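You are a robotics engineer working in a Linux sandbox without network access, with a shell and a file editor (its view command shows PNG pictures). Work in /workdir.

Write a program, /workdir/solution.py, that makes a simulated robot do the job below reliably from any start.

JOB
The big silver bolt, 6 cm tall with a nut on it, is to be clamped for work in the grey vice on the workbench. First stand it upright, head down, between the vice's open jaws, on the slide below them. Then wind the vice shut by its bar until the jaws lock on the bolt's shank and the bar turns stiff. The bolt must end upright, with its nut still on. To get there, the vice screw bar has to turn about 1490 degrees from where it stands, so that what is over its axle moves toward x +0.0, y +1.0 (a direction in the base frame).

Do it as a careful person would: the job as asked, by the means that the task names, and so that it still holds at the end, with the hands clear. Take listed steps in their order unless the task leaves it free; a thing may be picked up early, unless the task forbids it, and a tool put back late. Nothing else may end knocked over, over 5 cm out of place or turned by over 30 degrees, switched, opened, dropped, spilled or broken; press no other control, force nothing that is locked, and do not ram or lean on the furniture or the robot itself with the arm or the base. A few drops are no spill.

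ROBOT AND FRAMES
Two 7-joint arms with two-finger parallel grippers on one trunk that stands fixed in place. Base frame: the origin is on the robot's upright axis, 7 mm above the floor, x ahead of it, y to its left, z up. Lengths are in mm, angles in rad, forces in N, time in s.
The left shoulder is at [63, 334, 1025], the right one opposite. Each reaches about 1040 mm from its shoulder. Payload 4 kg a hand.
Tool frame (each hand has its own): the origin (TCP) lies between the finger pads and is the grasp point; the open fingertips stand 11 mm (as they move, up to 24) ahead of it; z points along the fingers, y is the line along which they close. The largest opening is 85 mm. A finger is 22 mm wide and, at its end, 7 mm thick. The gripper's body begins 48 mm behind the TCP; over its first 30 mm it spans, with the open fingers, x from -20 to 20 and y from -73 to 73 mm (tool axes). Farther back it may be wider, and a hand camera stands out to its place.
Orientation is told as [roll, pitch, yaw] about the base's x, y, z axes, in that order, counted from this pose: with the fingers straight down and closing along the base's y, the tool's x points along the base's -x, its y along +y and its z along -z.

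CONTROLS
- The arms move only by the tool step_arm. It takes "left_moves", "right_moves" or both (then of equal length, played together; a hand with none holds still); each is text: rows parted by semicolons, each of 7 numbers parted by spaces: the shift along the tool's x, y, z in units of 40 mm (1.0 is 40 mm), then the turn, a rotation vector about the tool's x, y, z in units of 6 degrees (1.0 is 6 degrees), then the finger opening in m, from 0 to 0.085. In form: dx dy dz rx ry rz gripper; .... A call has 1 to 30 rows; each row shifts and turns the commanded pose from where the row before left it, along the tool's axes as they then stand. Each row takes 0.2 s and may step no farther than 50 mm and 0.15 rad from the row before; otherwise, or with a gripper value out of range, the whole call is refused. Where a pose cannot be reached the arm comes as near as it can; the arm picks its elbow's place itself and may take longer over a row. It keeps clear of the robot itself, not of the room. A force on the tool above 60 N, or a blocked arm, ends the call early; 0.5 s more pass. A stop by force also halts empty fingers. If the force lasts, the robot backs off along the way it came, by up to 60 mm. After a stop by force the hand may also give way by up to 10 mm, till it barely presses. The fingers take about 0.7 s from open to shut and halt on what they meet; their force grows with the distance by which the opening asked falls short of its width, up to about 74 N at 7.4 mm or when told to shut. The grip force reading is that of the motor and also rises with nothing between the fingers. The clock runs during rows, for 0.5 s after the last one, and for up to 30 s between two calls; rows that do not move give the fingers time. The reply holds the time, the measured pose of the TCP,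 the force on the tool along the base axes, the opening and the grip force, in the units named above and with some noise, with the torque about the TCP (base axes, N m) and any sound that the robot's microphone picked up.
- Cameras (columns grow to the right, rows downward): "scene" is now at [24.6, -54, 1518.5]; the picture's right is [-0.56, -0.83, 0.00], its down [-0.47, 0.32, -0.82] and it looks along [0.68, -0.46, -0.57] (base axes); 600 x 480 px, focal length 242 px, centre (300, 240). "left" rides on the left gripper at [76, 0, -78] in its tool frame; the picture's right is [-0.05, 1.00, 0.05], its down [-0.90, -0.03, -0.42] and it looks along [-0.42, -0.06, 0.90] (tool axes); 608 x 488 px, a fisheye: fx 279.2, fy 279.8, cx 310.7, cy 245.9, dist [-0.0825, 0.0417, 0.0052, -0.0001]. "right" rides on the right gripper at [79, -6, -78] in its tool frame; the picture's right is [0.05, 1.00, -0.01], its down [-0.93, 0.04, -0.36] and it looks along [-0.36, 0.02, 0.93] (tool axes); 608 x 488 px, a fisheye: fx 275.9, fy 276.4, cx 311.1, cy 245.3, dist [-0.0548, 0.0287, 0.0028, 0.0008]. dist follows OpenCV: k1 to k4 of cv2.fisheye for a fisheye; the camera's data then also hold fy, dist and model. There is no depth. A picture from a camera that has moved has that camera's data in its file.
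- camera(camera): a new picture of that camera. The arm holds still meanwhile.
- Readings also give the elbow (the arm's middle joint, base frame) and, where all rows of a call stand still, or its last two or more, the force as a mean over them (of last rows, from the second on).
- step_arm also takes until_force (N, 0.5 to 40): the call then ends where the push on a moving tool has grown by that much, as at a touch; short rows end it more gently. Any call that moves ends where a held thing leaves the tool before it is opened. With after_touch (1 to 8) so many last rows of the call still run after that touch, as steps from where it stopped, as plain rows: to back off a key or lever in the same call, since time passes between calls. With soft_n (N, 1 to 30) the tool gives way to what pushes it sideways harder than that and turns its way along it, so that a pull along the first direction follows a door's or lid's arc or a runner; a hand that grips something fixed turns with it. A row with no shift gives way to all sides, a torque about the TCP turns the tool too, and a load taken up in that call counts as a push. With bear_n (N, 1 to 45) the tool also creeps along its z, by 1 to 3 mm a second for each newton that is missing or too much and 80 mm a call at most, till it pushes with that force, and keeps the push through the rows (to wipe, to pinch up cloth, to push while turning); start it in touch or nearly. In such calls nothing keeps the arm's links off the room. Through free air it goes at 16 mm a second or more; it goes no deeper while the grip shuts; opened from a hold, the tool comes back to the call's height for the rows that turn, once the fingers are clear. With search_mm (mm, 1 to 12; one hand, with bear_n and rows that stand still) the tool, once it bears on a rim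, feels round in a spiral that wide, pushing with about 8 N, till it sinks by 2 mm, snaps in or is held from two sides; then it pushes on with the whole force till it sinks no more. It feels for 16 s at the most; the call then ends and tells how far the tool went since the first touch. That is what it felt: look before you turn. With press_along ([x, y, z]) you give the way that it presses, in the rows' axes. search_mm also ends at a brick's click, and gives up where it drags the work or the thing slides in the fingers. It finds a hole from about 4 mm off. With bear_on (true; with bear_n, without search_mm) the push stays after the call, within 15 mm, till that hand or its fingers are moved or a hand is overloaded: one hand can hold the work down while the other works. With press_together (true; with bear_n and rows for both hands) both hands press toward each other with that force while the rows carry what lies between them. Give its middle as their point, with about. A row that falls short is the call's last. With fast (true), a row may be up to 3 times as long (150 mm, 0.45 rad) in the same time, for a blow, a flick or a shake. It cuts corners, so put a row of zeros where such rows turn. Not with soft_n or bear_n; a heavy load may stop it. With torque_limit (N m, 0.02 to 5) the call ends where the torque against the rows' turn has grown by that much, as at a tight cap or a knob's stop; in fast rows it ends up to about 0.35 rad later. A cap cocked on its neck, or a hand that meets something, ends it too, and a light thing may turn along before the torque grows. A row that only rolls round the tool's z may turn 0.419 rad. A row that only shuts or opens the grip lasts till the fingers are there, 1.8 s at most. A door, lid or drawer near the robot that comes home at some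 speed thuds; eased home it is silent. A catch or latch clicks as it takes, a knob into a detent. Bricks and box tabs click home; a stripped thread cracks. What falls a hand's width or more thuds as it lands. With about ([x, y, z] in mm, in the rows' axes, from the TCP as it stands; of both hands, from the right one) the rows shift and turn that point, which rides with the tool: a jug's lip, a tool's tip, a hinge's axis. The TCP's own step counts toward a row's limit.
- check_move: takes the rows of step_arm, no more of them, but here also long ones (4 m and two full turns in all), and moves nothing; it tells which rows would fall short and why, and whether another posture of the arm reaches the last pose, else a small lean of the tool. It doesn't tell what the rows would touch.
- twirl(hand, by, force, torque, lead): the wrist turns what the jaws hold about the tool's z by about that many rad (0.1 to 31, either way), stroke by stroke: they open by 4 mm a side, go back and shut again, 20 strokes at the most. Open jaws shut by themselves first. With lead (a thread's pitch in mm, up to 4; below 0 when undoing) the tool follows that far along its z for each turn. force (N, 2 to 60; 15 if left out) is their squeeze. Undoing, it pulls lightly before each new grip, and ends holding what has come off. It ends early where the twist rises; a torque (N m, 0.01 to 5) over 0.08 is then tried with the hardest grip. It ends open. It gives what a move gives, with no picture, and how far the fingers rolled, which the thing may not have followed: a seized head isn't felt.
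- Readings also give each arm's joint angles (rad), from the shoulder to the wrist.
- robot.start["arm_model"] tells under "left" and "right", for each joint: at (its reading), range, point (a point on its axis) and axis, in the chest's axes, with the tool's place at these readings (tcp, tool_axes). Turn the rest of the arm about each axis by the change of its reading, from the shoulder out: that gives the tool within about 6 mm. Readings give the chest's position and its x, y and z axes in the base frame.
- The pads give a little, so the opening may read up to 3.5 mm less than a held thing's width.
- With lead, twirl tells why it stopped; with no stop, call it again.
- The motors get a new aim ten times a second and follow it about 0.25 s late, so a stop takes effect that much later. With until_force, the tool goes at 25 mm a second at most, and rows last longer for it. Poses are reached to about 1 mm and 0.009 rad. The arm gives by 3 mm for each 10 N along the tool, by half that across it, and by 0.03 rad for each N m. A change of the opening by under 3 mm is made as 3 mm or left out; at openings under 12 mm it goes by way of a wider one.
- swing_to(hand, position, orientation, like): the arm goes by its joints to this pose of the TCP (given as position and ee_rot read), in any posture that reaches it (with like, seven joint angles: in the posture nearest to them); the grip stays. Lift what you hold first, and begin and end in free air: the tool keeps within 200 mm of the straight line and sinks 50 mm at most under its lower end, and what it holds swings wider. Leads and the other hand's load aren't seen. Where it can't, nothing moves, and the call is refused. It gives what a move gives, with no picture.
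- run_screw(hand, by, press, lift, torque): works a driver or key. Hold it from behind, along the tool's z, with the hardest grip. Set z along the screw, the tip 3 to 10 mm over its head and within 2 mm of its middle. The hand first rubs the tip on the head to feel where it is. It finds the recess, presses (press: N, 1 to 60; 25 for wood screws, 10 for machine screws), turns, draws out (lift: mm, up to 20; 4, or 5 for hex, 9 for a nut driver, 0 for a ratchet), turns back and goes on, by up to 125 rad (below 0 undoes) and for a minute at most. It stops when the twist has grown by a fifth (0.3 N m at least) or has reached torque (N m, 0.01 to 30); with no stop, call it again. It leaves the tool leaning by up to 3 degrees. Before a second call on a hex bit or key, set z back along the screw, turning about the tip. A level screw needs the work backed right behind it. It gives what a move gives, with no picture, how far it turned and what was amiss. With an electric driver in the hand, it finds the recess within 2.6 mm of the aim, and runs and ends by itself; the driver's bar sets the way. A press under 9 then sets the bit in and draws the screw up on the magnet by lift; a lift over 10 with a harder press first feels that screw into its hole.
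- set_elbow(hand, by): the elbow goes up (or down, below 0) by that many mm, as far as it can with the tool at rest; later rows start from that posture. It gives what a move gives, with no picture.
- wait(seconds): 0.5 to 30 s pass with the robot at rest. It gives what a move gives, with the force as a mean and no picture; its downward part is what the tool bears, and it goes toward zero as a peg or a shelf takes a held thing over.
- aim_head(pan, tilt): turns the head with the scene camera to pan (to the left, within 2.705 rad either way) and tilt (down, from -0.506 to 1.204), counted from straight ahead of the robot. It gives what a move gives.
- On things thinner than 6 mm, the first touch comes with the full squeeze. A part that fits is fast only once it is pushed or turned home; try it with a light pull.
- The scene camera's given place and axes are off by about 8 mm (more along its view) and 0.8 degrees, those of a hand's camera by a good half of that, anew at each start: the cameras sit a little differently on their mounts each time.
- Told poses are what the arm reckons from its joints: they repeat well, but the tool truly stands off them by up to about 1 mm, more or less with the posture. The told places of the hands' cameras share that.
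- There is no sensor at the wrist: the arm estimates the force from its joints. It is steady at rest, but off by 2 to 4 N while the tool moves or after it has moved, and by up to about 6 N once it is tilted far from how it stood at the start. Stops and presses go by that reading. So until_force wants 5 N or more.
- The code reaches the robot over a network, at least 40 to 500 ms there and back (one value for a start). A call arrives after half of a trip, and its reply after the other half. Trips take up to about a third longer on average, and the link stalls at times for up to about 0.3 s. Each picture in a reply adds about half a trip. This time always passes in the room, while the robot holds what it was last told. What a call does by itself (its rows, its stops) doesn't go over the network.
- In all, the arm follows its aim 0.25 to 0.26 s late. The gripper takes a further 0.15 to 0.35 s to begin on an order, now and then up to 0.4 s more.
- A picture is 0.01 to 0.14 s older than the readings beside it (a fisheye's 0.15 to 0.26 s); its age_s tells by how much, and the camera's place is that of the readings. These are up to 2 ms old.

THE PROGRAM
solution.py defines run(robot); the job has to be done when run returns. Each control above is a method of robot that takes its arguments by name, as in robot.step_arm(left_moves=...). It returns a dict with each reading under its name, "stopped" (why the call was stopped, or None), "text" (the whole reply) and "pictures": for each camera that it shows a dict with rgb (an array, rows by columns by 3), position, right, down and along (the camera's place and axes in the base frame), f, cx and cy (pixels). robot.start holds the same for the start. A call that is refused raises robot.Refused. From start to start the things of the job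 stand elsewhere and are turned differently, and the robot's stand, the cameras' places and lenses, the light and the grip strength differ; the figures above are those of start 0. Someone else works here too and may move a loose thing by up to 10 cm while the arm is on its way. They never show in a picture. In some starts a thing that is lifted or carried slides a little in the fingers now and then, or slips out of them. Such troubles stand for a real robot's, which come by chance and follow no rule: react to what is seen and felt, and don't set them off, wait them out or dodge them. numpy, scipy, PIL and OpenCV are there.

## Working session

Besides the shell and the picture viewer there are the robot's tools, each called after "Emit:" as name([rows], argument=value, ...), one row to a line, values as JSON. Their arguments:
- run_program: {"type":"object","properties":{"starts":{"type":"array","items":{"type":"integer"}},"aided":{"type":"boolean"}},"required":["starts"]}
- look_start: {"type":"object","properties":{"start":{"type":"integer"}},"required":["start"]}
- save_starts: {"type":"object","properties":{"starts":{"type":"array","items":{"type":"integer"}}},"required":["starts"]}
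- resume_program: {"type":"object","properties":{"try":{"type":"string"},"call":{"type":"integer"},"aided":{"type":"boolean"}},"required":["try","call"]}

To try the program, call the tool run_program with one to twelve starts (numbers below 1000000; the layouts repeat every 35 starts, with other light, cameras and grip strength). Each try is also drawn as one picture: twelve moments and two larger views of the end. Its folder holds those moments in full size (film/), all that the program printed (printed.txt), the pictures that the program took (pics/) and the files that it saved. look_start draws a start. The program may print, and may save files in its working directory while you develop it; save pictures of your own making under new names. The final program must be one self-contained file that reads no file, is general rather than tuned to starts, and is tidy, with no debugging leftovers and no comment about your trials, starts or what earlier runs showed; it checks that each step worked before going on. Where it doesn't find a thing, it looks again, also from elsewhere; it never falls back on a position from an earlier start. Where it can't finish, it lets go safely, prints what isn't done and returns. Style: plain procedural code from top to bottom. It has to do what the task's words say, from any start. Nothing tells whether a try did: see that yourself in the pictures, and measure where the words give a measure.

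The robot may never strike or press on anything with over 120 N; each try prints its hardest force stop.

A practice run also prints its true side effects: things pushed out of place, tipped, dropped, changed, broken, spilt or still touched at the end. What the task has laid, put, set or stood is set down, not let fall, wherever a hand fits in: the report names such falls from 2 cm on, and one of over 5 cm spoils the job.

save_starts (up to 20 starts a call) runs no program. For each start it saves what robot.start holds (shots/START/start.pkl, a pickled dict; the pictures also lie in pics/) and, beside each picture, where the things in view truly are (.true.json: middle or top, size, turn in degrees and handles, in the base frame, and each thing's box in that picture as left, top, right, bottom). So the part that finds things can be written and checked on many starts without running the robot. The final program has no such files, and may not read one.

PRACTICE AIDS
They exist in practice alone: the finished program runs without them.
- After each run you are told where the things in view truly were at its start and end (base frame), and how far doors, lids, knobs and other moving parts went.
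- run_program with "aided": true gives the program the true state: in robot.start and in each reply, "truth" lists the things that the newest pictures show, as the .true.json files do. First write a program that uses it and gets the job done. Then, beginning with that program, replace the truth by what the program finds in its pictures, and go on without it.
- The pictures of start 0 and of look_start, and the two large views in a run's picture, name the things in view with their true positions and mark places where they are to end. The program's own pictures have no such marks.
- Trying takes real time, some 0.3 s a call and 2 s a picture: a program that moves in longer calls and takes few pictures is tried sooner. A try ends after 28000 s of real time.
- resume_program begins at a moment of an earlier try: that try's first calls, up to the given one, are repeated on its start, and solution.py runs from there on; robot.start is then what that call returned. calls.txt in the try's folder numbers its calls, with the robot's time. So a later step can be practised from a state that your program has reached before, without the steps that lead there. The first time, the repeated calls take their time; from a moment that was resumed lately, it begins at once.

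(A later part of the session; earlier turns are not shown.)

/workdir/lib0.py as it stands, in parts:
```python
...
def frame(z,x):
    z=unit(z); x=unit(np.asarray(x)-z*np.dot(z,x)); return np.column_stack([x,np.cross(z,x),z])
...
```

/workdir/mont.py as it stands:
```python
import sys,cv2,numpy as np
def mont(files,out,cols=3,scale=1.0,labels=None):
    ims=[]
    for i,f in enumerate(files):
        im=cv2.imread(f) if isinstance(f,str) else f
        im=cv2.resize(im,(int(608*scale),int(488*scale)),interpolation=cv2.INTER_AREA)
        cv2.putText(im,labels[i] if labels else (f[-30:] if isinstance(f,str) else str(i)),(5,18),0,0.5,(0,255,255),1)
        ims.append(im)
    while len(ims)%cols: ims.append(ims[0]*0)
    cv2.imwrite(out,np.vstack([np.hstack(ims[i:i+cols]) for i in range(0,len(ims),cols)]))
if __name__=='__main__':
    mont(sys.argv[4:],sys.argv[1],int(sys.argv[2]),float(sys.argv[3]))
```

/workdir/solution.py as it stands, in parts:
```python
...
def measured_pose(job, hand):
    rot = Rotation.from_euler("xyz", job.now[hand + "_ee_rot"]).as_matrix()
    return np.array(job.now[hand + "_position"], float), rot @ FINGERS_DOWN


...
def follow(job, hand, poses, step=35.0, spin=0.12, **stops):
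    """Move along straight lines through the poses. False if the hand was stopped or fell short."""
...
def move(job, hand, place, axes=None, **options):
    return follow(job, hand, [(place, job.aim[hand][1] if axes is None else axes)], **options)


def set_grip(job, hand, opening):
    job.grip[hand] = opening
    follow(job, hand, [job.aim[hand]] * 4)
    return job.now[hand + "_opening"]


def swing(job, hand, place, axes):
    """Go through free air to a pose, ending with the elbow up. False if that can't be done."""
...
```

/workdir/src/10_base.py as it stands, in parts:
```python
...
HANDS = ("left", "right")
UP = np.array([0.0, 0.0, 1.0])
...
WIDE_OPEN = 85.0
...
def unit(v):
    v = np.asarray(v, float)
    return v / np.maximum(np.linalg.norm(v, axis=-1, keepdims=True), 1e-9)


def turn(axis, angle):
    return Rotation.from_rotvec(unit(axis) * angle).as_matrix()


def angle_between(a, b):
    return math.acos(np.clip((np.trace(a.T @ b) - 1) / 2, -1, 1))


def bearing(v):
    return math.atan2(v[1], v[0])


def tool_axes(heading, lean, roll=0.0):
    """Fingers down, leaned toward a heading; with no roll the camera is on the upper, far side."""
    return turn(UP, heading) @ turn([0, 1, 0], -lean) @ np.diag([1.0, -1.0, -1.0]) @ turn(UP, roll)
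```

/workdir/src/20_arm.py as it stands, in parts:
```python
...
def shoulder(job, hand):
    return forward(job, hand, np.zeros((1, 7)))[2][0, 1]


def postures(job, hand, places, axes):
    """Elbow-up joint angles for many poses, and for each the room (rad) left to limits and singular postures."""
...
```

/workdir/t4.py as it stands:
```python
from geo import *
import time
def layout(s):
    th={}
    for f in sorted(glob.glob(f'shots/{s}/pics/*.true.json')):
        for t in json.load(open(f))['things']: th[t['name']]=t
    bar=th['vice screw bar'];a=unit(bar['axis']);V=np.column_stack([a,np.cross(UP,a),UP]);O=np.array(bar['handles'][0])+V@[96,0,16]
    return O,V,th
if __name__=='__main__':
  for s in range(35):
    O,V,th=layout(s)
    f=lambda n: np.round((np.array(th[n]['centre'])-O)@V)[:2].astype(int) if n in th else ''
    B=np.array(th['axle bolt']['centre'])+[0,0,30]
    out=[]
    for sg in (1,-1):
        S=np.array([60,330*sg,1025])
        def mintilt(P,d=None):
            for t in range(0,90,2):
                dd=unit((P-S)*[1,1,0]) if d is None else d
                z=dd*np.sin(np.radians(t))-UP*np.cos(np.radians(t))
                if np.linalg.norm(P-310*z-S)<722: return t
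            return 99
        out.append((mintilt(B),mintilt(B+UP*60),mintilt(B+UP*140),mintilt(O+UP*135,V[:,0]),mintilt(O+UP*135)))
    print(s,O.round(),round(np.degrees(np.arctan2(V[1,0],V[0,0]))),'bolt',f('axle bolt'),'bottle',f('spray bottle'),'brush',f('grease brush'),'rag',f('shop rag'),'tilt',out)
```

View /workdir/v/a.png

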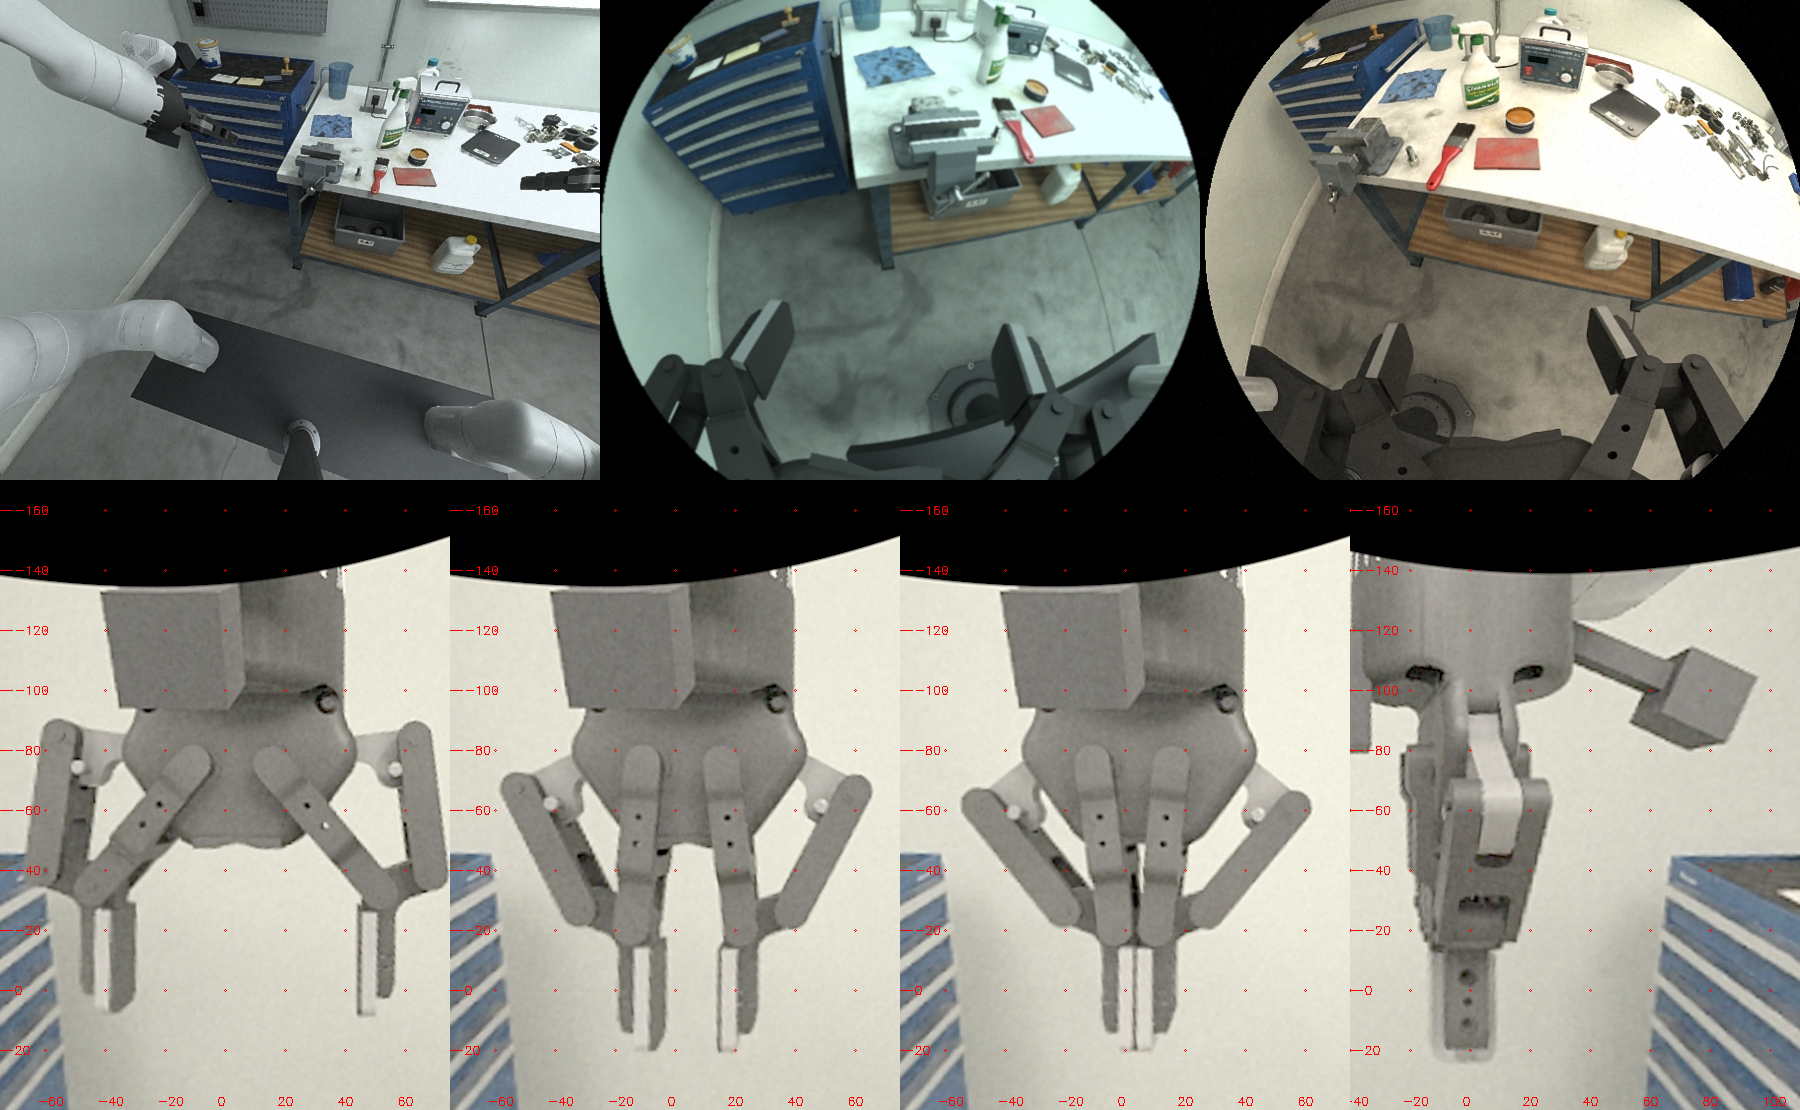

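```bash
cd /workdir; cat > src/15_shapes.py <<'E'
# ---------------------------------------------------------------- shapes

# The vice's frame: origin on the slide's top under the middle of the fixed jaw's face,
# x along the screw and away from the bar, z up.
BENCH_Z = -62.0
JAW_TOP = 61.5
SCREW_Z = -16.0
BAR_X = -76.0           # from the moving jaw's face
BAR_REACH = 76.0
SCREW_LEAD = 6.0
BOLT_HEIGHT = 60.0
SHANK = 16.0
FINGERTIP = 24.0        # ahead of the TCP, with the fingers nearly shut
PAD_HALF = 11.0


def vice_axes(vice):
    return turn(UP, vice.yaw)


def from_vice(vice, points):
    return vice.origin + np.asarray(points, float) @ vice_axes(vice).T


def to_vice(vice, points):
    return (np.asarray(points, float) - vice.origin) @ vice_axes(vice)


def vice_blocks(gap):
    """The vice and the bench top as boxes (low corner, high corner) in the vice's frame."""
    fixed = [[[0, -70, 36], [26, 70, JAW_TOP]], [[8, -35, -50], [35, 35, JAW_TOP]], [[8, -35, -50], [108, 35, 31]],
             [[-12, -82, BENCH_Z], [108, 82, -50]], [[-gap - 8, -20, -32], [146 - gap, 20, 0]],
             [[-13, -2000, -100], [800, 170, BENCH_Z]]]
    moving = [[[-26, -70, 36], [0, 70, JAW_TOP]], [[-34, -35, -34], [-8, 35, JAW_TOP]],
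              [[-46, -35, -34], [-8, 35, 42]], [[-58, -35, -34], [-8, 35, 22]]]
    return np.vstack([fixed, np.array(moving) - [gap, 0, 0]])


def hand_points(opening):
    """Points that fill out the fingers, gripper, camera and wrist, in the tool frame."""
    half = opening / 2
    parts = [(-11, 11, half + 7, 18, 24), (-11, 11, half + 13, -14, 17), (-14, 14, half + 30, -30, -16),
             (-15, 15, half / 2 + 48, -50, -38), (-20, 20, half / 4 + 61, -90, -58), (-38, 38, 38, -150, -98),
             (-44, 44, 44, -260, -160), (-44, 44, 44, -350, -290), (55, 98, 20, -115, -76), (40, 82, 46, -200, -142)]
    return np.array([[x, y, z] for x0, x1, y1, z0, z1 in parts for x in np.linspace(x0, x1, 3)
                     for y in np.linspace(-y1, y1, 5) for z in np.linspace(z0, z1, 3)])


def clearance(points, blocks):
    """Least distance from the points (last axis but one) to the boxes."""
    outside = np.maximum(blocks[:, 0] - points[..., None, :], points[..., None, :] - blocks[:, 1])
    return np.linalg.norm(np.maximum(outside, 0), axis=-1).min((-1, -2))


E
cat > src/50_plan.py <<'E'
# ---------------------------------------------------------------- choosing poses

JOINT_ROOM = 0.12
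CRANK_RADIUS = 65.0
CRANK_DEPTH = 13.0


def rest_pose(job, hand):
    side = np.sign(shoulder(job, hand)[1])
    return shoulder(job, hand) + [320, 0, 215], tool_axes(-0.3 * side, 0.8)


def viewpoints(job, hand, vice, target, distance, count):
    """Reachable poses, as unlike each other as can be, whose camera looks at the target from that far."""
    heading = bearing(target - shoulder(job, hand))
    axes = np.array([tool_axes(heading + side, lean, roll) for side in np.linspace(-1.2, 1.2, 9)
                     for lean in np.linspace(0.1, 1.1, 6) for roll in (-0.8, 0, 0.8)])
    sight = axes @ unit([-0.26, 0, 0.97])
    places = target - axes @ job.lens[hand] - distance * sight
    body = to_vice(vice, places[:, None] + hand_points(WIDE_OPEN) @ axes.transpose(0, 2, 1))
    good = (postures(job, hand, places, axes)[1] > 2 * JOINT_ROOM) & (body[..., 2].min(1) > JAW_TOP + 40)
    options = sorted(np.flatnonzero(good), key=lambda i: sight[i, 2] + 0.1 * abs(axes[i, 2, 1]))
    chosen = options[:1]
    while 0 < len(chosen) < min(count, len(options)):
        chosen.append(max(options, key=lambda i: min(
            angle_between(axes[i], axes[j]) + 1.5 * np.linalg.norm(sight[i] - sight[j]) for j in chosen)))
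    chosen.sort(key=lambda i: bearing(turn(UP, math.pi / 2 - heading) @ axes[i, :, 1]))
    return [(places[i], axes[i]) for i in chosen]


def grip_offset(heading, lean):
    """From the standing bolt's top to the TCP: as deep a grip as lets the leaning fingers into the vice's gap."""
    width, sin, cos = 30.0, math.sin(lean), math.cos(lean)
    tan = max(sin / cos, 1e-3)
    corner_depth = min(30.0, (width - 2 * PAD_HALF * cos) / tan)
    corner_ahead = (corner_depth * tan - 2 * PAD_HALF * cos) / 2
    corner = turn(UP, heading) @ [corner_ahead, 0, JAW_TOP - BOLT_HEIGHT - corner_depth]
    return corner - tool_axes(heading, lean) @ [-PAD_HALF, 0, FINGERTIP]


def grasp_poses(vice, top, heading, lean):
    """The poses high over the standing bolt, just short of it, around it and just lifted."""
    place, axes = top + grip_offset(heading, lean), tool_axes(heading, lean)
    high = place + UP * (vice.origin[2] + JAW_TOP + 14 + BOLT_HEIGHT - top[2])
    return [(high, tool_axes(heading, lean + 0.14)), (place - 50 * axes[:, 2], axes), (place, axes),
            (place + 20 * UP, axes)]


def least_room(job, hand, pose_lists):
    places = np.array([[place for place, _ in poses] for poses in pose_lists])
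    axes = np.array([[axes for _, axes in poses] for poses in pose_lists])
    return postures(job, hand, places, axes)[1].min(1)


def swept_points(vice, poses, opening):
    return to_vice(vice, np.vstack([place + hand_points(opening) @ axes.T for place, axes in poses]))


def plan_grasp(job, vice, top):
    """The hand, heading and lean that can both take the standing bolt and stand it in the vice."""
    blocks, options = vice_blocks(vice.gap), []
    seated = from_vice(vice, [-vice.gap / 2, 0, BOLT_HEIGHT])
    for hand in HANDS:
        straight = bearing(top - shoulder(job, hand))
        ways = [(straight + side, lean) for side in np.linspace(-1.5, 1.5, 13) for lean in np.radians(range(0, 57, 3))]
        picks = [grasp_poses(vice, top, *way) for way in ways]
        puts = [[(seated + grip_offset(vice.yaw, lean) + rise * UP, tool_axes(vice.yaw, lean))
                 for rise in (0, JAW_TOP + 14)] for _, lean in ways]
        rooms = least_room(job, hand, [pick + put for pick, put in zip(picks, puts)])
        for (heading, lean), pick, room in zip(ways, picks, rooms):
            if room > JOINT_ROOM:
                body = swept_points(vice, pick[:3], 50)
                clear = clearance(body, blocks)
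                if clear > 8:
                    cost = abs(lean - 0.15) + 0.1 * abs(math.remainder(heading - vice.yaw, math.tau)) \
                        - 0.6 * min(room, 0.35) - min(clear, 25) / 60
                    options.append((cost, hand, heading, lean, room, clear))
    return min(options) if options else None


def crank_pose(vice, axes, angle, gap, depth=CRANK_DEPTH):
    """The shut fingers through the bar's plane, at an angle from straight up that grows as the vice shuts."""
    crossing = from_vice(vice, [BAR_X - gap, CRANK_RADIUS * math.sin(angle), SCREW_Z + CRANK_RADIUS * math.cos(angle)])
    fingers = axes[:, 2]
    return crossing + fingers * (depth / (fingers @ vice_axes(vice)[:, 0]) - FINGERTIP), axes


def plan_crank(job, vice, entry):
    """Hands and tool axes with which shut fingers can lead the bar all the way round, best first."""
    points, blocks, ways = hand_points(0), vice_blocks(vice.gap), []
    circle = np.radians(range(0, 360, 20))
    for side in np.radians(range(-45, 46, 15)):
        for lean in np.radians([42, 50, 60, 70, 80]):
            for roll in np.radians(range(-180, 180, 30)):
                axes = tool_axes(vice.yaw + side, lean, roll)
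                if axes[:, 2] @ vice_axes(vice)[:, 0] < 0.64:
                    continue
                places = np.array([crank_pose(vice, axes, angle, vice.gap)[0] for angle in circle])
                body = to_vice(vice, places[:, None] + points @ axes.T)
                if body[:, points[:, 2] < -45, 0].max() < BAR_X - vice.gap - 17:
                    ways.append((axes, clearance(body[:, points[:, 2] > 0], blocks).min(), side, lean, roll))
    rounds = [[crank_pose(vice, axes, angle, gap) for angle in circle[::3] for gap in (vice.gap, SHANK - 4)]
              + [crank_pose(vice, axes, entry, vice.gap, -45)] for axes, *_ in ways]
    options = []
    for hand, other in (HANDS, HANDS[::-1]):
        posts = np.array([[0, 0], shoulder(job, other)[:2]])
        for (axes, clear, *dbg), poses, room in zip(ways, rounds, least_room(job, hand, rounds)):
            wrists = np.array([place - 310 * axes[:, 2] for place, _ in poses])
            from_body = np.linalg.norm(wrists[:, None, :2] - posts, axis=2).min()
            if room > JOINT_ROOM and clear > 3 and from_body > 130:
                cost = -min(room, 0.5) - min(clear, 8) / 30 - min(from_body, 250) / 300 + 0.3 * abs(axes[2, 2] + 0.55)
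                options.append((cost, hand, axes, room, clear, from_body, np.degrees(dbg)))
    return sorted(options, key=lambda option: option[0])


E
cat src/1*.py src/2*.py src/5*.py > dev.py
cat > t5.py <<'E'
from dev import *
import time,pickle
from t4 import layout
for s in range(35):
    d=pickle.load(open(f'shots/{s}/start.pkl','rb'))
    job=SimpleNamespace(robot=SimpleNamespace(start=d),now=d,lens={h:np.array([77,0,-78.]) for h in HANDS})
    O,V,th=layout(s); vice=SimpleNamespace(origin=O+20*V[:,0],yaw=bearing(V[:,0]),gap=40.)
    t=time.time()
    g=plan_grasp(job,vice,np.array(th['axle bolt']['centre'])+30*UP)
    c=plan_crank(job,vice,-1.4)
    v=viewpoints(job,g[1],vice,from_vice(vice,[10,0,40]),260,5) if g else []
    print(s,g and (g[1],round(math.degrees(g[2]-vice.yaw)),round(math.degrees(g[3])),float(round(g[4],2)),round(g[5])),len(c),c and (c[0][1],*[float(round(x,2)) for x in c[0][3:6]],c[0][6].round().tolist()),len(v),round(time.time()-t,1))
E
python3 t5.py
```

```text
0 ('right', 0, 9, 0.66, 32) 1 ('left', 0.35, 3.18, 167.54, [-45.0, 70.0, 120.0]) 5 2.0
1 ('left', 0, 9, 0.47, 32) 1 ('right', 0.21, 3.18, 525.4, [45.0, 70.0, -120.0]) 5 3.0
2 ('left', -49, 12, 0.33, 32) 26 ('left', 0.69, 5.0, 180.5, [-30.0, 50.0, 150.0]) 5 2.2
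3 ('left', 5, 9, 0.5, 32) 0 [] 5 2.8
4 ('left', 2, 9, 0.58, 32) 21 ('right', 0.65, 6.55, 138.4, [-15.0, 60.0, 150.0]) 5 3.1
5 ('left', 11, 39, 0.38, 29) 93 ('left', 0.52, 6.55, 600.94, [-15.0, 60.0, 150.0]) 5 1.6
6 ('left', -1, 12, 0.37, 32) 93 ('right', 0.56, 6.55, 244.32, [15.0, 60.0, -150.0]) 5 2.1
7 ('right', -19, 42, 0.18, 40) 99 ('right', 0.48, 7.45, 574.45, [30.0, 70.0, -180.0]) 5 1.5
8 ('right', 10, 18, 0.33, 34) 73 ('right', 0.69, 5.0, 216.86, [-30.0, 50.0, 150.0]) 5 2.2
9 ('left', 16, 48, 0.2, 23) 106 ('left', 0.73, 6.55, 638.86, [-15.0, 60.0, 150.0]) 5 1.5
10 ('right', 0, 27, 0.35, 41) 3 ('left', 0.39, 3.18, 194.13, [-45.0, 70.0, 120.0]) 5 1.6
11 ('right', 0, 12, 0.37, 31) 2 ('right', 0.31, 3.18, 650.91, [45.0, 70.0, -120.0]) 5 2.1
12 ('left', -6, 15, 0.37, 23) 73 ('left', 0.59, 7.45, 619.4, [-30.0, 70.0, -180.0]) 5 2.0
13 ('right', 0, 9, 0.44, 32) 80 ('left', 0.46, 3.18, 553.21, [-45.0, 70.0, 120.0]) 5 2.7
14 ('left', 6, 9, 0.66, 32) 150 ('right', 0.57, 8.65, 329.66, [0.0, 70.0, -180.0]) 5 2.3
15 ('left', -14, 36, 0.32, 45) 100 ('left', 0.39, 5.0, 262.65, [30.0, 50.0, -150.0]) 5 1.7
16 ('left', -2, 9, 0.62, 20) 59 ('right', 0.47, 4.72, 213.77, [0.0, 42.0, -180.0]) 5 2.9
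17 ('left', -39, 21, 0.28, 16) 150 ('right', 0.64, 6.9, 297.37, [0.0, 60.0, -30.0]) 5 1.9
18 ('left', 2, 9, 0.55, 32) 8 ('left', 0.47, 5.05, 146.97, [-15.0, 50.0, 150.0]) 5 2.6
19 ('left', 7, 9, 0.56, 32) 6 ('left', 0.56, 5.05, 141.2, [-15.0, 50.0, 150.0]) 5 2.6
20 ('left', -9, 9, 0.59, 9) 17 ('right', 0.52, 5.08, 166.97, [0.0, 50.0, -180.0]) 5 2.7
21 ('right', -11, 9, 0.78, 27) 1 ('right', 0.2, 3.18, 633.47, [45.0, 70.0, -120.0]) 5 2.2
22 ('right', -7, 9, 0.68, 32) 0 [] 5 2.1
23 ('right', -46, 9, 0.71, 21) 1 ('left', 0.48, 3.18, 165.2, [-45.0, 70.0, 120.0]) 5 2.1
24 ('right', 11, 30, 0.35, 43) 142 ('right', 0.78, 6.55, 244.36, [-15.0, 60.0, 150.0]) 5 1.8
25 ('left', 1, 9, 0.63, 32) 126 ('right', 0.52, 8.65, 338.44, [0.0, 70.0, -180.0]) 5 2.3
26 ('left', -52, 9, 0.36, 32) 17 ('left', 0.71, 5.0, 171.18, [-30.0, 50.0, 150.0]) 5 2.3
27 ('left', -54, 9, 0.36, 32) 16 ('right', 0.34, 3.18, 538.47, [45.0, 70.0, -120.0]) 5 2.4
28 ('right', 1, 12, 0.32, 32) 8 ('left', 0.65, 5.0, 154.7, [-30.0, 50.0, 150.0]) 5 2.3
29 ('left', -23, 27, 0.22, 16) 93 ('left', 0.56, 5.0, 554.94, [-30.0, 50.0, 150.0]) 5 1.9
30 ('right', -24, 9, 0.48, 27) 23 ('right', 0.57, 6.55, 148.29, [15.0, 60.0, -150.0]) 5 3.0
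31 ('right', 9, 27, 0.41, 26) 149 ('right', 0.53, 7.45, 268.88, [-30.0, 70.0, -180.0]) 5 1.9
32 ('right', 2, 9, 0.53, 32) 13 ('right', 0.53, 6.55, 144.21, [15.0, 60.0, -150.0]) 5 2.6
33 ('left', -18, 9, 0.69, 25) 0 [] 5 3.1
34 ('left', 19, 9, 0.8, 24) 13 ('right', 0.63, 5.05, 162.56, [15.0, 50.0, -150.0]) 5 2.9
```

```bash
cd /workdir; python3 - <<'E'
s=open('src/50_plan.py').read()
s=s[:s.index('def crank_pose')].replace('CRANK_RADIUS = 65.0\nCRANK_DEPTH = 13.0\n','')
s+='''def stroke_poses(vice, lean, begin):
    """One half turn with shut fingers: the way down beside the bar, and the arc that sweeps it over the top."""
    axes = tool_axes(vice.yaw, lean)
    angles = np.radians(np.linspace(begin, 103, 24))
    ahead = np.interp(angles, [0, 1.2], [16 * math.tan(lean), 0])
    arc = np.column_stack([BAR_X - vice.gap + ahead, BAR_REACH * np.sin(angles) - 20,
                           SCREW_Z + BAR_REACH * np.cos(angles) - 16])
    beside = arc[0] - [0, 9, 0]
    tips = [[beside[0], beside[1], JAW_TOP + 25], beside, *arc]
    poses = [(tip - FINGERTIP * axes[:, 2], axes) for tip in from_vice(vice, tips)]
    return poses[:2], poses[2:]


def plan_strokes(job, vice, favourite):
    """The hand and lean for winding that leave the joints the most room."""
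    options = []
    for hand in HANDS:
        for lean in np.radians([15, 20, 25, 30, 35]):
            poses = [pose for gap in (vice.gap, SHANK - 3) for part in
                     stroke_poses(SimpleNamespace(**{**vars(vice), "gap": gap}), lean, -90) for pose in part]
            room = least_room(job, hand, [poses])[0]
            if room > 0.02:
                options.append((0.5 * abs(lean - 0.35) - min(room, 0.3) - 0.1 * (hand == favourite), hand, lean, room,
                                clearance(swept_points(vice, poses[:26], 0), vice_blocks(vice.gap))))
    return min(options) if options else None


'''
open('src/50_plan.py','w').write(s)
s=open('t5.py').read()
s=s.replace("c=plan_crank(job,vice,-1.4)","c=plan_strokes(job,vice,g[1])").replace("len(c),c and (c[0][1],*[float(round(x,2)) for x in c[0][3:6]],c[0][6].round().tolist())","c[1],np.round([np.degrees(c[2]),*c[3:]],2)").replace("print(s,g and (g[1],round(math.degrees(g[2]-vice.yaw)),round(math.degrees(g[3])),float(round(g[4],2)),round(g[5])),","print(s,g[1],")
open('t5.py','w').write(s)
E
cat src/1*.py src/2*.py src/5*.py > dev.py; python3 t5.py | paste - - -
cat > src/x_aided.py <<'E'
import pickle
def thing(st,n):
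    for a in st['truth']:
        if a['name']==n: return a
def run(robot):
    log=[]
    try: work(robot,log)
    finally: pickle.dump(log,open('log.pkl','wb'))
def work(robot,log):
    job=SimpleNamespace(robot=robot,now=robot.start,aim={},grip={h:85. for h in HANDS},lens={})
    for h in HANDS:
        job.aim[h]=measured_pose(job,h); job.lens[h]=(robot.start['pictures'][h]['position']-job.aim[h][0])@job.aim[h][1]
    T={t['name']:t for t in robot.start['truth']}
    def pic(c,tag):
        job.now=robot.wait(seconds=.5)
        r=robot.camera(camera=c); log.append(dict(pic=dict(r['pictures'][c]),cam=c,truth=r['truth'],tag=tag,now={k:v for k,v in job.now.items() if k!='pictures'}))
        T.update({t['name']:t for t in r['truth']})
    def st(tag,h,ok=True):
        b=T['axle bolt']; p,R=measured_pose(job,h)
        print(tag,h,ok,job.now['clock'],np.round(to_vice(vice,p),1),job.now[h+'_joint angles'],job.now[h+'_wrist_force'],job.now[h+'_opening'],'bolt',np.round(to_vice(vice,b['centre'])),np.round((b['centre']-p)@R),b['tilt'],'bar',T['vice screw bar']['now'],[x[:70] for x in job.now['text'].split('\n') if not x.startswith(('left','right','chest','head','clock'))])
    bar=T['vice screw bar']; vice=SimpleNamespace(origin=np.zeros(3),yaw=bearing(bar['axis']),gap=40.)
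    vice.origin=from_vice(vice,[116,0,16])+bar['handles'][0]
    for h in HANDS: move(job,h,job.aim[h][0]*[1,1,0]+1190*UP)
    for h in sorted(HANDS,key=lambda h:-job.aim[h][0][1]*shoulder(job,h)[1]): st('rest',h,swing(job,h,*rest_pose(job,h)))
    for c in ('scene','left','right'): pic(c,'over')
    top=lambda: np.array(T['axle bolt']['centre'])+30*UP
    _,h,heading,lean,*_=plan_grasp(job,vice,top())
    for v in viewpoints(job,h,vice,from_vice(vice,[10,0,40]),260,5): ok=follow(job,h,[v]); pic(h,'survey'); st('survey',h,ok)
    for k in range(3):
        t0=top(); _,h2,heading,lean,*_=plan_grasp(job,vice,t0)
        if h2!=h: follow(job,h,[rest_pose(job,h)]); h=h2
        print('lean',np.degrees(lean))
        high,short,around,lifted=grasp_poses(vice,t0,heading,lean)
        ok=follow(job,h,[high]); pic(h,'high'); st('high',h,ok)
        if np.linalg.norm(top()-t0)>2: print('MOVED'); continue
        job.grip[h]=50
        ok=follow(job,h,[short]); pic(h,'short'); st('short',h,ok)
        if np.linalg.norm(top()-t0)>2: print('MOVED'); follow(job,h,[high]); continue
        ok=follow(job,h,[around],until_force=10); pic(h,'around'); st('around',h,ok)
        if np.linalg.norm(top()-t0)>2: print('MOVED'); follow(job,h,[short,high]); continue
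        break
    set_grip(job,h,0); pic(h,'held'); st('held',h)
    ok=follow(job,h,[lifted,high],step=20); pic(h,'lifted'); st('lifted',h,ok)
    seat=from_vice(vice,[-vice.gap/2,0,BOLT_HEIGHT])+grip_offset(vice.yaw,lean); A=tool_axes(vice.yaw,lean)
    ok=move(job,h,seat+75*UP,A,step=20); pic(h,'above'); st('above',h,ok)
    if job.now[h+'_opening']<8:
        print('DROPPED'); set_grip(job,h,85)
        for v in viewpoints(job,h,vice,from_vice(vice,[100,-80,0]),300,3): ok=follow(job,h,[v]); pic(h,'lost'); st('lost',h,ok)
        return
    ok=move(job,h,seat+6*UP,until_force=8); pic(h,'down'); st('down',h,ok)
    if ok: ok=move(job,h,seat-6*UP,step=1.5,until_force=6); pic(h,'seated'); st('seated',h,ok)
    set_grip(job,h,40)
    ok=follow(job,h,[(seat+45*UP,A)],step=15); pic(h,'released'); st('released',h,ok)
    _,h2,lean,*_=plan_strokes(job,vice,h)
    if h2!=h: follow(job,h,[(seat+75*UP,A),rest_pose(job,h)]); h=h2
    job.grip[h]=0
    for k in range(12):
        down,arc=stroke_poses(vice,lean,-90 if k==0 else -66)
        follow(job,h,down)
        ok=follow(job,h,arc,until_force=15); st('stroke',h,ok)
        p=to_vice(vice,job.aim[h][0]);  z=to_vice(vice,down[0][0])[2]
        follow(job,h,[(from_vice(vice,q),down[0][1]) for q in ([p[0],p[1]-3,p[2]+10],[p[0],p[1]-3,z],[p[0],0,z])]); pic(h,'wind'); st('wind',h)
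        if not ok: break
        vice.gap-=3
    job.grip[h]=85
    for v in viewpoints(job,h,vice,from_vice(vice,[-10,0,60]),220,2): ok=follow(job,h,[v]); pic(h,'final'); st('final',h,ok)
    print('END')
E
cat dev.py src/x_aided.py > solution.py
```

```text
0 right right [15.    0.25  5.8 ] 5 1.3	1 left right [15.   0.3  5.8] 5 2.4	2 left right [15.    0.34  5.8 ] 5 1.5
3 left left [20.    0.36  6.3 ] 5 2.2	4 left left [20.    0.26  6.3 ] 5 2.8	5 left left [20.    0.51  6.3 ] 5 1.0
6 left left [20.    0.44  6.3 ] 5 1.4	7 right right [20.    0.38  6.3 ] 5 0.9	8 right right [20.    0.42  6.3 ] 5 1.8
9 left left [20.    0.59  6.3 ] 5 0.9	10 right right [15.    0.28  5.8 ] 5 0.9	11 right right [15.    0.31  5.8 ] 5 1.3
12 left left [20.    0.43  6.3 ] 5 1.3	13 right right [20.    0.54  6.3 ] 5 2.2	14 left left [20.    0.34  6.3 ] 5 1.7
15 left left [20.    0.33  6.3 ] 5 1.3	16 left left [20.    0.31  6.3 ] 5 2.3	17 left left [20.    0.43  6.3 ] 5 1.4
18 left left [20.    0.38  6.3 ] 5 2.0	19 left left [20.    0.46  6.3 ] 5 2.0	20 left left [15.    0.31  5.8 ] 5 2.1
21 right right [15.    0.22  5.8 ] 5 1.5	22 right right [15.    0.12  5.8 ] 5 1.4	23 right right [15.    0.17  5.8 ] 5 1.3
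24 right right [20.    0.55  6.3 ] 5 1.3	25 left left [20.    0.24  6.3 ] 5 1.7	26 left right [15.    0.34  5.8 ] 5 1.6
27 left right [15.    0.33  5.8 ] 5 1.6	28 right right [15.    0.29  5.8 ] 5 1.5	29 left left [20.    0.42  6.3 ] 5 1.1
30 right right [20.   0.6  6.3] 5 2.2	31 right right [20.    0.47  6.3 ] 5 1.3	32 right right [20.    0.62  6.3 ] 5 2.0
33 left left [20.    0.53  6.3 ] 5 2.5	34 left left [15.    0.31  5.8 ] 5 2.4	
```

Emit:
run_program(starts=[22,9], aided=true)

```text
start 22: the program ran to its end; ended at 83 s after 53 calls; force stops 0; side effects: axle bolt tipped; picture: runs/007_start22/film.png
truly, at the start (base frame, mm): axle bolt middle [641.0, -582.0, 885.0], turned -10.0 degrees; vice jaws top [462.0, -447.0, 917.0], turned -92.0 degrees; vice screw bar middle [368.0, -443.0, 901.0], turned to 2280.0 degrees (shut 0.0, open 200.0); vice jaw middle [465.0, -447.0, 917.0], slid to 38.0 (shut 0.0, open 80.0)
truly, at the end (base frame, mm): axle bolt middle [684.0, -552.0, 867.0], turned 54.0 degrees; vice jaws top [462.0, -447.0, 917.0], turned -92.0 degrees; vice screw bar middle [368.0, -443.0, 901.0], turned to 2280.0 degrees (shut 0.0, open 200.0); vice jaw middle [465.0, -447.0, 917.0], slid to 38.0 (shut 0.0, open 80.0); grease brush middle [630.0, -675.0, 863.0], turned -2.0 degrees; axle nut middle [671.0, -551.0, 867.0], turned -8.0 degrees; scouring pad middle [579.0, -811.0, 860.0]; grease tin middle [764.0, -803.0, 875.0], turned -118.0 degrees; spray bottle trigger middle [900.0, -661.0, 1080.0], turned to -0.0 degrees (shut 0.0, open 20.0); spray bottle middle [890.0, -696.0, 990.0], turned -106.0 degrees
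truly, parts that move: vice screw bar turns from 0 (shut) to 200 (open) degrees: 2280 at the start, 2280 to 2280 on the way, 2280 at the end; vice jaw slides from 0 (shut) to 80 (open) mm: 38 at the start, 38 to 38 on the way, 38 at the end; spray bottle trigger turns from 0 (shut) to 20 (open) degrees: -0 at the start, -0 to -0 on the way, -0 at the end; cleaner start button slides from 0 (shut) to 2 (open) mm: -0 at the start, -0 to -0 on the way, -0 at the end; cleaner timer dial turns from 0 (shut) to 180 (open) degrees: 0 at the start, 0 to 0 on the way, 0 at the end; cleaner power switch turns from -9 (shut) to 9 (open) degrees: -9 at the start, -9 to -9 on the way, -9 at the end
] [109. 801. 619.] 0 bar 2280.0 []
survey right True 28.7 [-2.000e-01  6.080e+01  2.026e+02] [-2.26, -0.621, -1.557, 1.361, -0.403, 1.553, -0.853] [0.4, 0.7, 1.3] 85.2 bolt [ 163. -131.  -32.] [ 134. -133.  287.] 0 bar 2280.0 []
survey right True 33.1 [-85.9 -68.7 167.5] [-1.527, 0.18, -0.557, 1.81, -0.635, 1.285, 1.04] [-0.7, 0.8, 1.4] 85.2 bolt [ 163. -131.  -32.] [139. 149. 253.] 0 bar 2280.0 []
survey right True 36.7 [-95.3  50.7 168. ] [-1.377, -0.7, -0.709, 2.211, -0.677, 0.836, 1.176] [-0.5, -0.4, 0.7] 85.2 bolt [ 163. -131.  -32.] [ 56. 100. 356.] 0 bar 2280.0 []
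survey right True 40.4 [ -4.2 -23.7 211.8] [-1.052, 0.483, -1.15, 1.239, 0.363, 1.62, 0.942] [-0.3, 0.2, 0.9] 85.2 bolt [ 163. -131.  -32.] [-19. 198. 244.] 0 bar 2280.0 []
survey right True 43.8 [-32.9 -78.7 189.2] [-1.571, 0.757, -1.576, 1.407, 0.332, 1.438, 1.857] [1.1, 0.3, 0.0] 85.2 bolt [ 163. -131.  -32.] [-170.   98.  227.] 0 bar 2280.0 []
lean 9.0
high right True 50.0 [ 161.9 -131.2  133.4] [-0.77, 0.67, -0.674, 1.061, 0.386, 1.234, 0.045] [-0.7, 0.6, -0.5] 85.2 bolt [ 163. -131.  -32.] [-47.  -1. 159.] 0 bar 2280.0 []
short right True 52.8 [ 153.6 -130.1   45. ] [-0.724, 0.789, -0.634, 1.096, 0.442, 1.223, 0.007] [0.0, -1.0, 0.5] 50.5 bolt [ 163. -131.  -32.] [-3. -1. 78.] 0 bar 2280.0 []
around right True 56.6 [ 161.3 -131.7   -3.9] [-0.712, 0.843, -0.602, 1.15, 0.461, 1.119, -0.01] [0.6, 0.5, 0.3] 50.5 bolt [ 163. -131.  -32.] [-3. -1. 28.] 0 bar 2280.0 []
held right True 59.8 [ 161.3 -131.5   -3.9] [-0.712, 0.843, -0.602, 1.15, 0.461, 1.119, -0.01] [0.6, 1.5, 0.4] 14.8 bolt [ 163. -132.  -32.] [-3. -0. 28.] 1 bar 2280.0 []
lifted right False 62.9 [ 161.7 -131.5  132.9] [-0.775, 0.672, -0.684, 1.063, 0.391, 1.232, 0.04] [-0.5, 0.0, 0.1] 0.0 bolt [205. -99. -50.] [-16. -37. 186.] 91 bar 2280.0 []
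above right True 67.1 [-21.7  -0.4 132. ] [-0.981, 0.251, -0.833, 1.662, 0.175, 1.161, 0.087] [0.6, 0.9, -0.9] 0.0 bolt [205. -99. -50.] [196.  99. 215.] 91 bar 2280.0 []
DROPPED
lost right True 73.3 [ 77.3 -21.1 202.3] [-0.408, 0.431, -0.497, 1.168, 0.49, 1.51, -1.309] [0.6, 0.0, -0.3] 85.2 bolt [205. -99. -50.] [ 37. -94. 276.] 91 bar 2280.0 []
lost right True 77.5 [-10.5  -1.2 162.4] [-0.585, -0.077, -0.545, 2.054, 0.599, 0.649, -0.216] [0.2, 0.4, 0.2] 85.2 bolt [205. -99. -50.] [ 62.  -3. 312.] 91 bar 2280.0 []
lost right True 83.1 [  12.7 -185.2  162.6] [-0.86, 0.583, 0.241, 1.189, -0.782, 1.651, 2.766] [-0.3, -1.4, 0.6] 85.2 bolt [205. -99. -50.] [-60.  70. 285.] 91 bar 2280.0 []

start 9: the program ran to its end; ended at 242 s after 104 calls; force stops 0; side effects: none; picture: runs/007_start9/film.png
truly, at the start (base frame, mm): axle bolt middle [842.0, -202.0, 892.0], turned 156.0 degrees; vice screw bar middle [707.0, 110.0, 908.0], turned to 2280.0 degrees (shut 0.0, open 200.0); scouring pad middle [570.0, -291.0, 867.0]
truly, at the end (base frame, mm): axle bolt middle [775.0, 29.0, 954.0], turned 144.0 degrees; vice jaws top [767.0, 37.0, 924.0], turned -141.0 degrees; vice screw bar middle [724.0, 89.0, 908.0], turned to 703.6 degrees (shut 0.0, open 200.0); axle nut middle [775.0, 29.0, 941.0], turned 144.0 degrees; vice jaw middle [785.0, 14.0, 925.0], slid to 11.7 (shut 0.0, open 80.0); grease brush middle [721.0, -260.0, 870.0], turned -45.0 degrees; scouring pad middle [570.0, -291.0, 867.0]; spray bottle trigger middle [938.0, -400.0, 1087.0], turned to -0.0 degrees (shut 0.0, open 20.0)
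truly, parts that move: vice screw bar turns from 0 (shut) to 200 (open) degrees: 2280 at the start, 703.6 to 2280 on the way, 703.6 at the end; vice jaw slides from 0 (shut) to 80 (open) mm: 38 at the start, 11.7 to 38 on the way, 11.7 at the end; spray bottle trigger turns from 0 (shut) to 20 (open) degrees: -0 at the start, -0 to -0 on the way, -0 at the end; cleaner power switch turns from -9 (shut) to 9 (open) degrees: -9 at the start, -9 to -9 on the way, -9 at the end; cleaner start button slides from 0 (shut) to 2 (open) mm: -0 at the start, -0 to -0 on the way, -0 at the end; cleaner timer dial turns from 0 (shut) to 180 (open) degrees: 0 at the start, 0 to 0 on the way, 0 at the end
[-11.   1.  30.] [ 74.  -1. 112.] 0 bar 1764.2 []
stroke left True 147.7 [-116.8   54.   -25.6] [0.127, 0.906, -0.082, 0.976, -0.194, 1.007, 0.792] [-1.9, 0.2, 2.8] 0.0 bolt [-11.   1.  30.] [118.  54. -16.] 0 bar 1764.2 []
wind left True 151.2 [-115.9    0.6  110.3] [0.199, 0.738, -0.075, 0.871, -0.164, 1.258, 0.661] [-0.6, -0.9, -1.0] 0.0 bolt [-9.  1. 30.] [ 73.  -0. 112.] 0 bar 1584.7 []
stroke left True 164.1 [-114.    54.3  -25.6] [0.117, 0.915, -0.115, 0.96, -0.161, 1.012, 0.771] [-2.2, 0.6, 2.4] 0.0 bolt [-9.  1. 30.] [117.  54. -17.] 0 bar 1584.7 []
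wind left True 167.6 [-113.3    0.8  110.5] [0.188, 0.747, -0.11, 0.857, -0.136, 1.264, 0.646] [-0.4, -0.9, 1.4] 0.0 bolt [-9.  1. 30.] [ 70.   0. 111.] 0 bar 1404.9 []
stroke left True 180.2 [-111.2   54.5  -25.1] [0.122, 0.922, -0.108, 0.946, -0.164, 1.021, 0.77] [-0.8, -1.2, 1.3] 0.0 bolt [-9.  1. 30.] [114.  55. -17.] 0 bar 1404.9 []
wind left True 183.7 [-110.3    0.4  110.7] [0.195, 0.754, -0.103, 0.841, -0.14, 1.271, 0.642] [-1.0, 0.2, 0.4] 0.0 bolt [-9.  1. 30.] [ 67.  -0. 110.] 0 bar 1225.3 []
stroke left True 196.2 [-108.6   54.3  -24.2] [0.124, 0.925, -0.112, 0.935, -0.161, 1.025, 0.764] [-0.1, -0.6, 0.9] 0.0 bolt [-9.  1. 30.] [111.  54. -17.] 0 bar 1225.3 []
wind left True 199.7 [-107.7    1.1  110.9] [0.195, 0.761, -0.105, 0.827, -0.136, 1.278, 0.639] [-1.7, -0.6, 0.3] 0.0 bolt [-9.  1. 30.] [ 65.  -0. 110.] 0 bar 1046.0 []
stroke left True 212.3 [-105.4   54.4  -23.7] [0.131, 0.929, -0.105, 0.925, -0.164, 1.026, 0.764] [0.2, -0.1, 3.3] 0.0 bolt [-9.  1. 30.] [109.  53. -17.] 0 bar 1046.0 []
wind left True 215.8 [-104.8    1.3  111.6] [0.202, 0.766, -0.098, 0.813, -0.14, 1.281, 0.639] [-1.0, -0.6, 0.5] 0.0 bolt [-9.  1. 30.] [ 62.  -0. 110.] 0 bar 866.2 []
stroke left False 228.5 [-102.5   58.5   -6.7] [0.124, 0.93, -0.127, 0.871, -0.133, 1.079, 0.738] [0.2, 0.1, 1.7] 0.0 bolt [-9.  1. 30.] [100.  58.  -3.] 0 bar 866.2 ['stopped in row 24 (left hand): the force on the tool changed by as muc']
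wind left True 231.9 [-102.2   -0.5  108.6] [0.197, 0.773, -0.127, 0.812, -0.113, 1.276, 0.632] [-1.8, 0.9, 1.0] 0.0 bolt [-9.  1. 30.] [ 61.  -2. 106.] 0 bar 703.6 []
final left True 235.5 [-96.  -18.8 167.7] [0.222, 0.611, -0.108, 0.983, -0.15, 1.1, 0.452] [-1.0, -0.7, 1.9] 85.3 bolt [-9.  1. 30.] [ 13.  -6. 164.] 0 bar 703.6 []
final left True 241.3 [  -8.3 -103.1  155. ] [0.953, 0.969, 0.74, 0.517, 0.016, 1.429, -1.881] [-1.7, 2.2, 0.5] 85.3 bolt [-9.  1. 30.] [ 13. -16. 162.] 0 bar 703.6 []
END
```

```bash
cd /workdir; cat > show.py <<'E'
import sys,pickle,glob,cv2
from mont import mont
ims=[];lab=[]
for a in sys.argv[3:]:
    d,tags=a.split(':'); L=pickle.load(open(f'runs/{d}/log.pkl','rb'))
    for i,l in enumerate(L):
        if l['tag'] in tags.split(',') or str(i) in tags.split(','): ims.append(l['pic']['rgb'][...,::-1].copy());lab.append(f"{d} {i} {l['tag']}")
mont(ims,'v/a.png',int(sys.argv[1]),float(sys.argv[2]),lab)
E
python3 show.py 4 .8 007_start22:lifted,lost 007_start9:survey,high,short,around,held,above,seated,released; grep -E "held|above|down|seated|released" runs/007_start9/printed.txt | cut -c1-250
```

```text
held left True 60.2 [202.7 -95.6  10. ] [0.641, 1.203, 0.225, 0.483, -0.291, 0.63, 0.108] [0.0, 1.1, -0.2] 14.4 bolt [212. -92. -32.] [-24.  -1.  36.] 0 bar 2280.0 []
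above left True 69.2 [-30.2  -0.4 146.5] [0.038, 0.688, -0.302, 1.154, -0.48, 0.686, 0.956] [-0.5, -0.9, -1.8] 14.4 bolt [-20.   0. 105.] [-24.  -1.  35.] 0 bar 2280.0 []
down left True 74.5 [-29.9  -0.4  78. ] [-0.005, 0.759, -0.375, 1.272, -0.513, 0.522, 1.072] [-1.8, -1.0, 1.0] 14.4 bolt [-20.   0.  36.] [-25.  -1.  35.] 0 bar 2280.0 []
seated left False 79.2 [-29.6   0.3  71.9] [-0.009, 0.77, -0.382, 1.276, -0.513, 0.51, 1.08] [-1.0, 0.0, 1.6] 14.4 bolt [-20.   0.  30.] [-25.   0.  35.] 0 bar 2280.0 []
released left True 84.8 [-3.040e+01  1.000e-01  1.165e+02] [0.017, 0.719, -0.335, 1.201, -0.485, 0.625, 0.993] [-1.8, -1.2, 1.0] 40.3 bolt [-20.   0.  30.] [-57.  -1.  66.] 0 bar 2280.0 []
```

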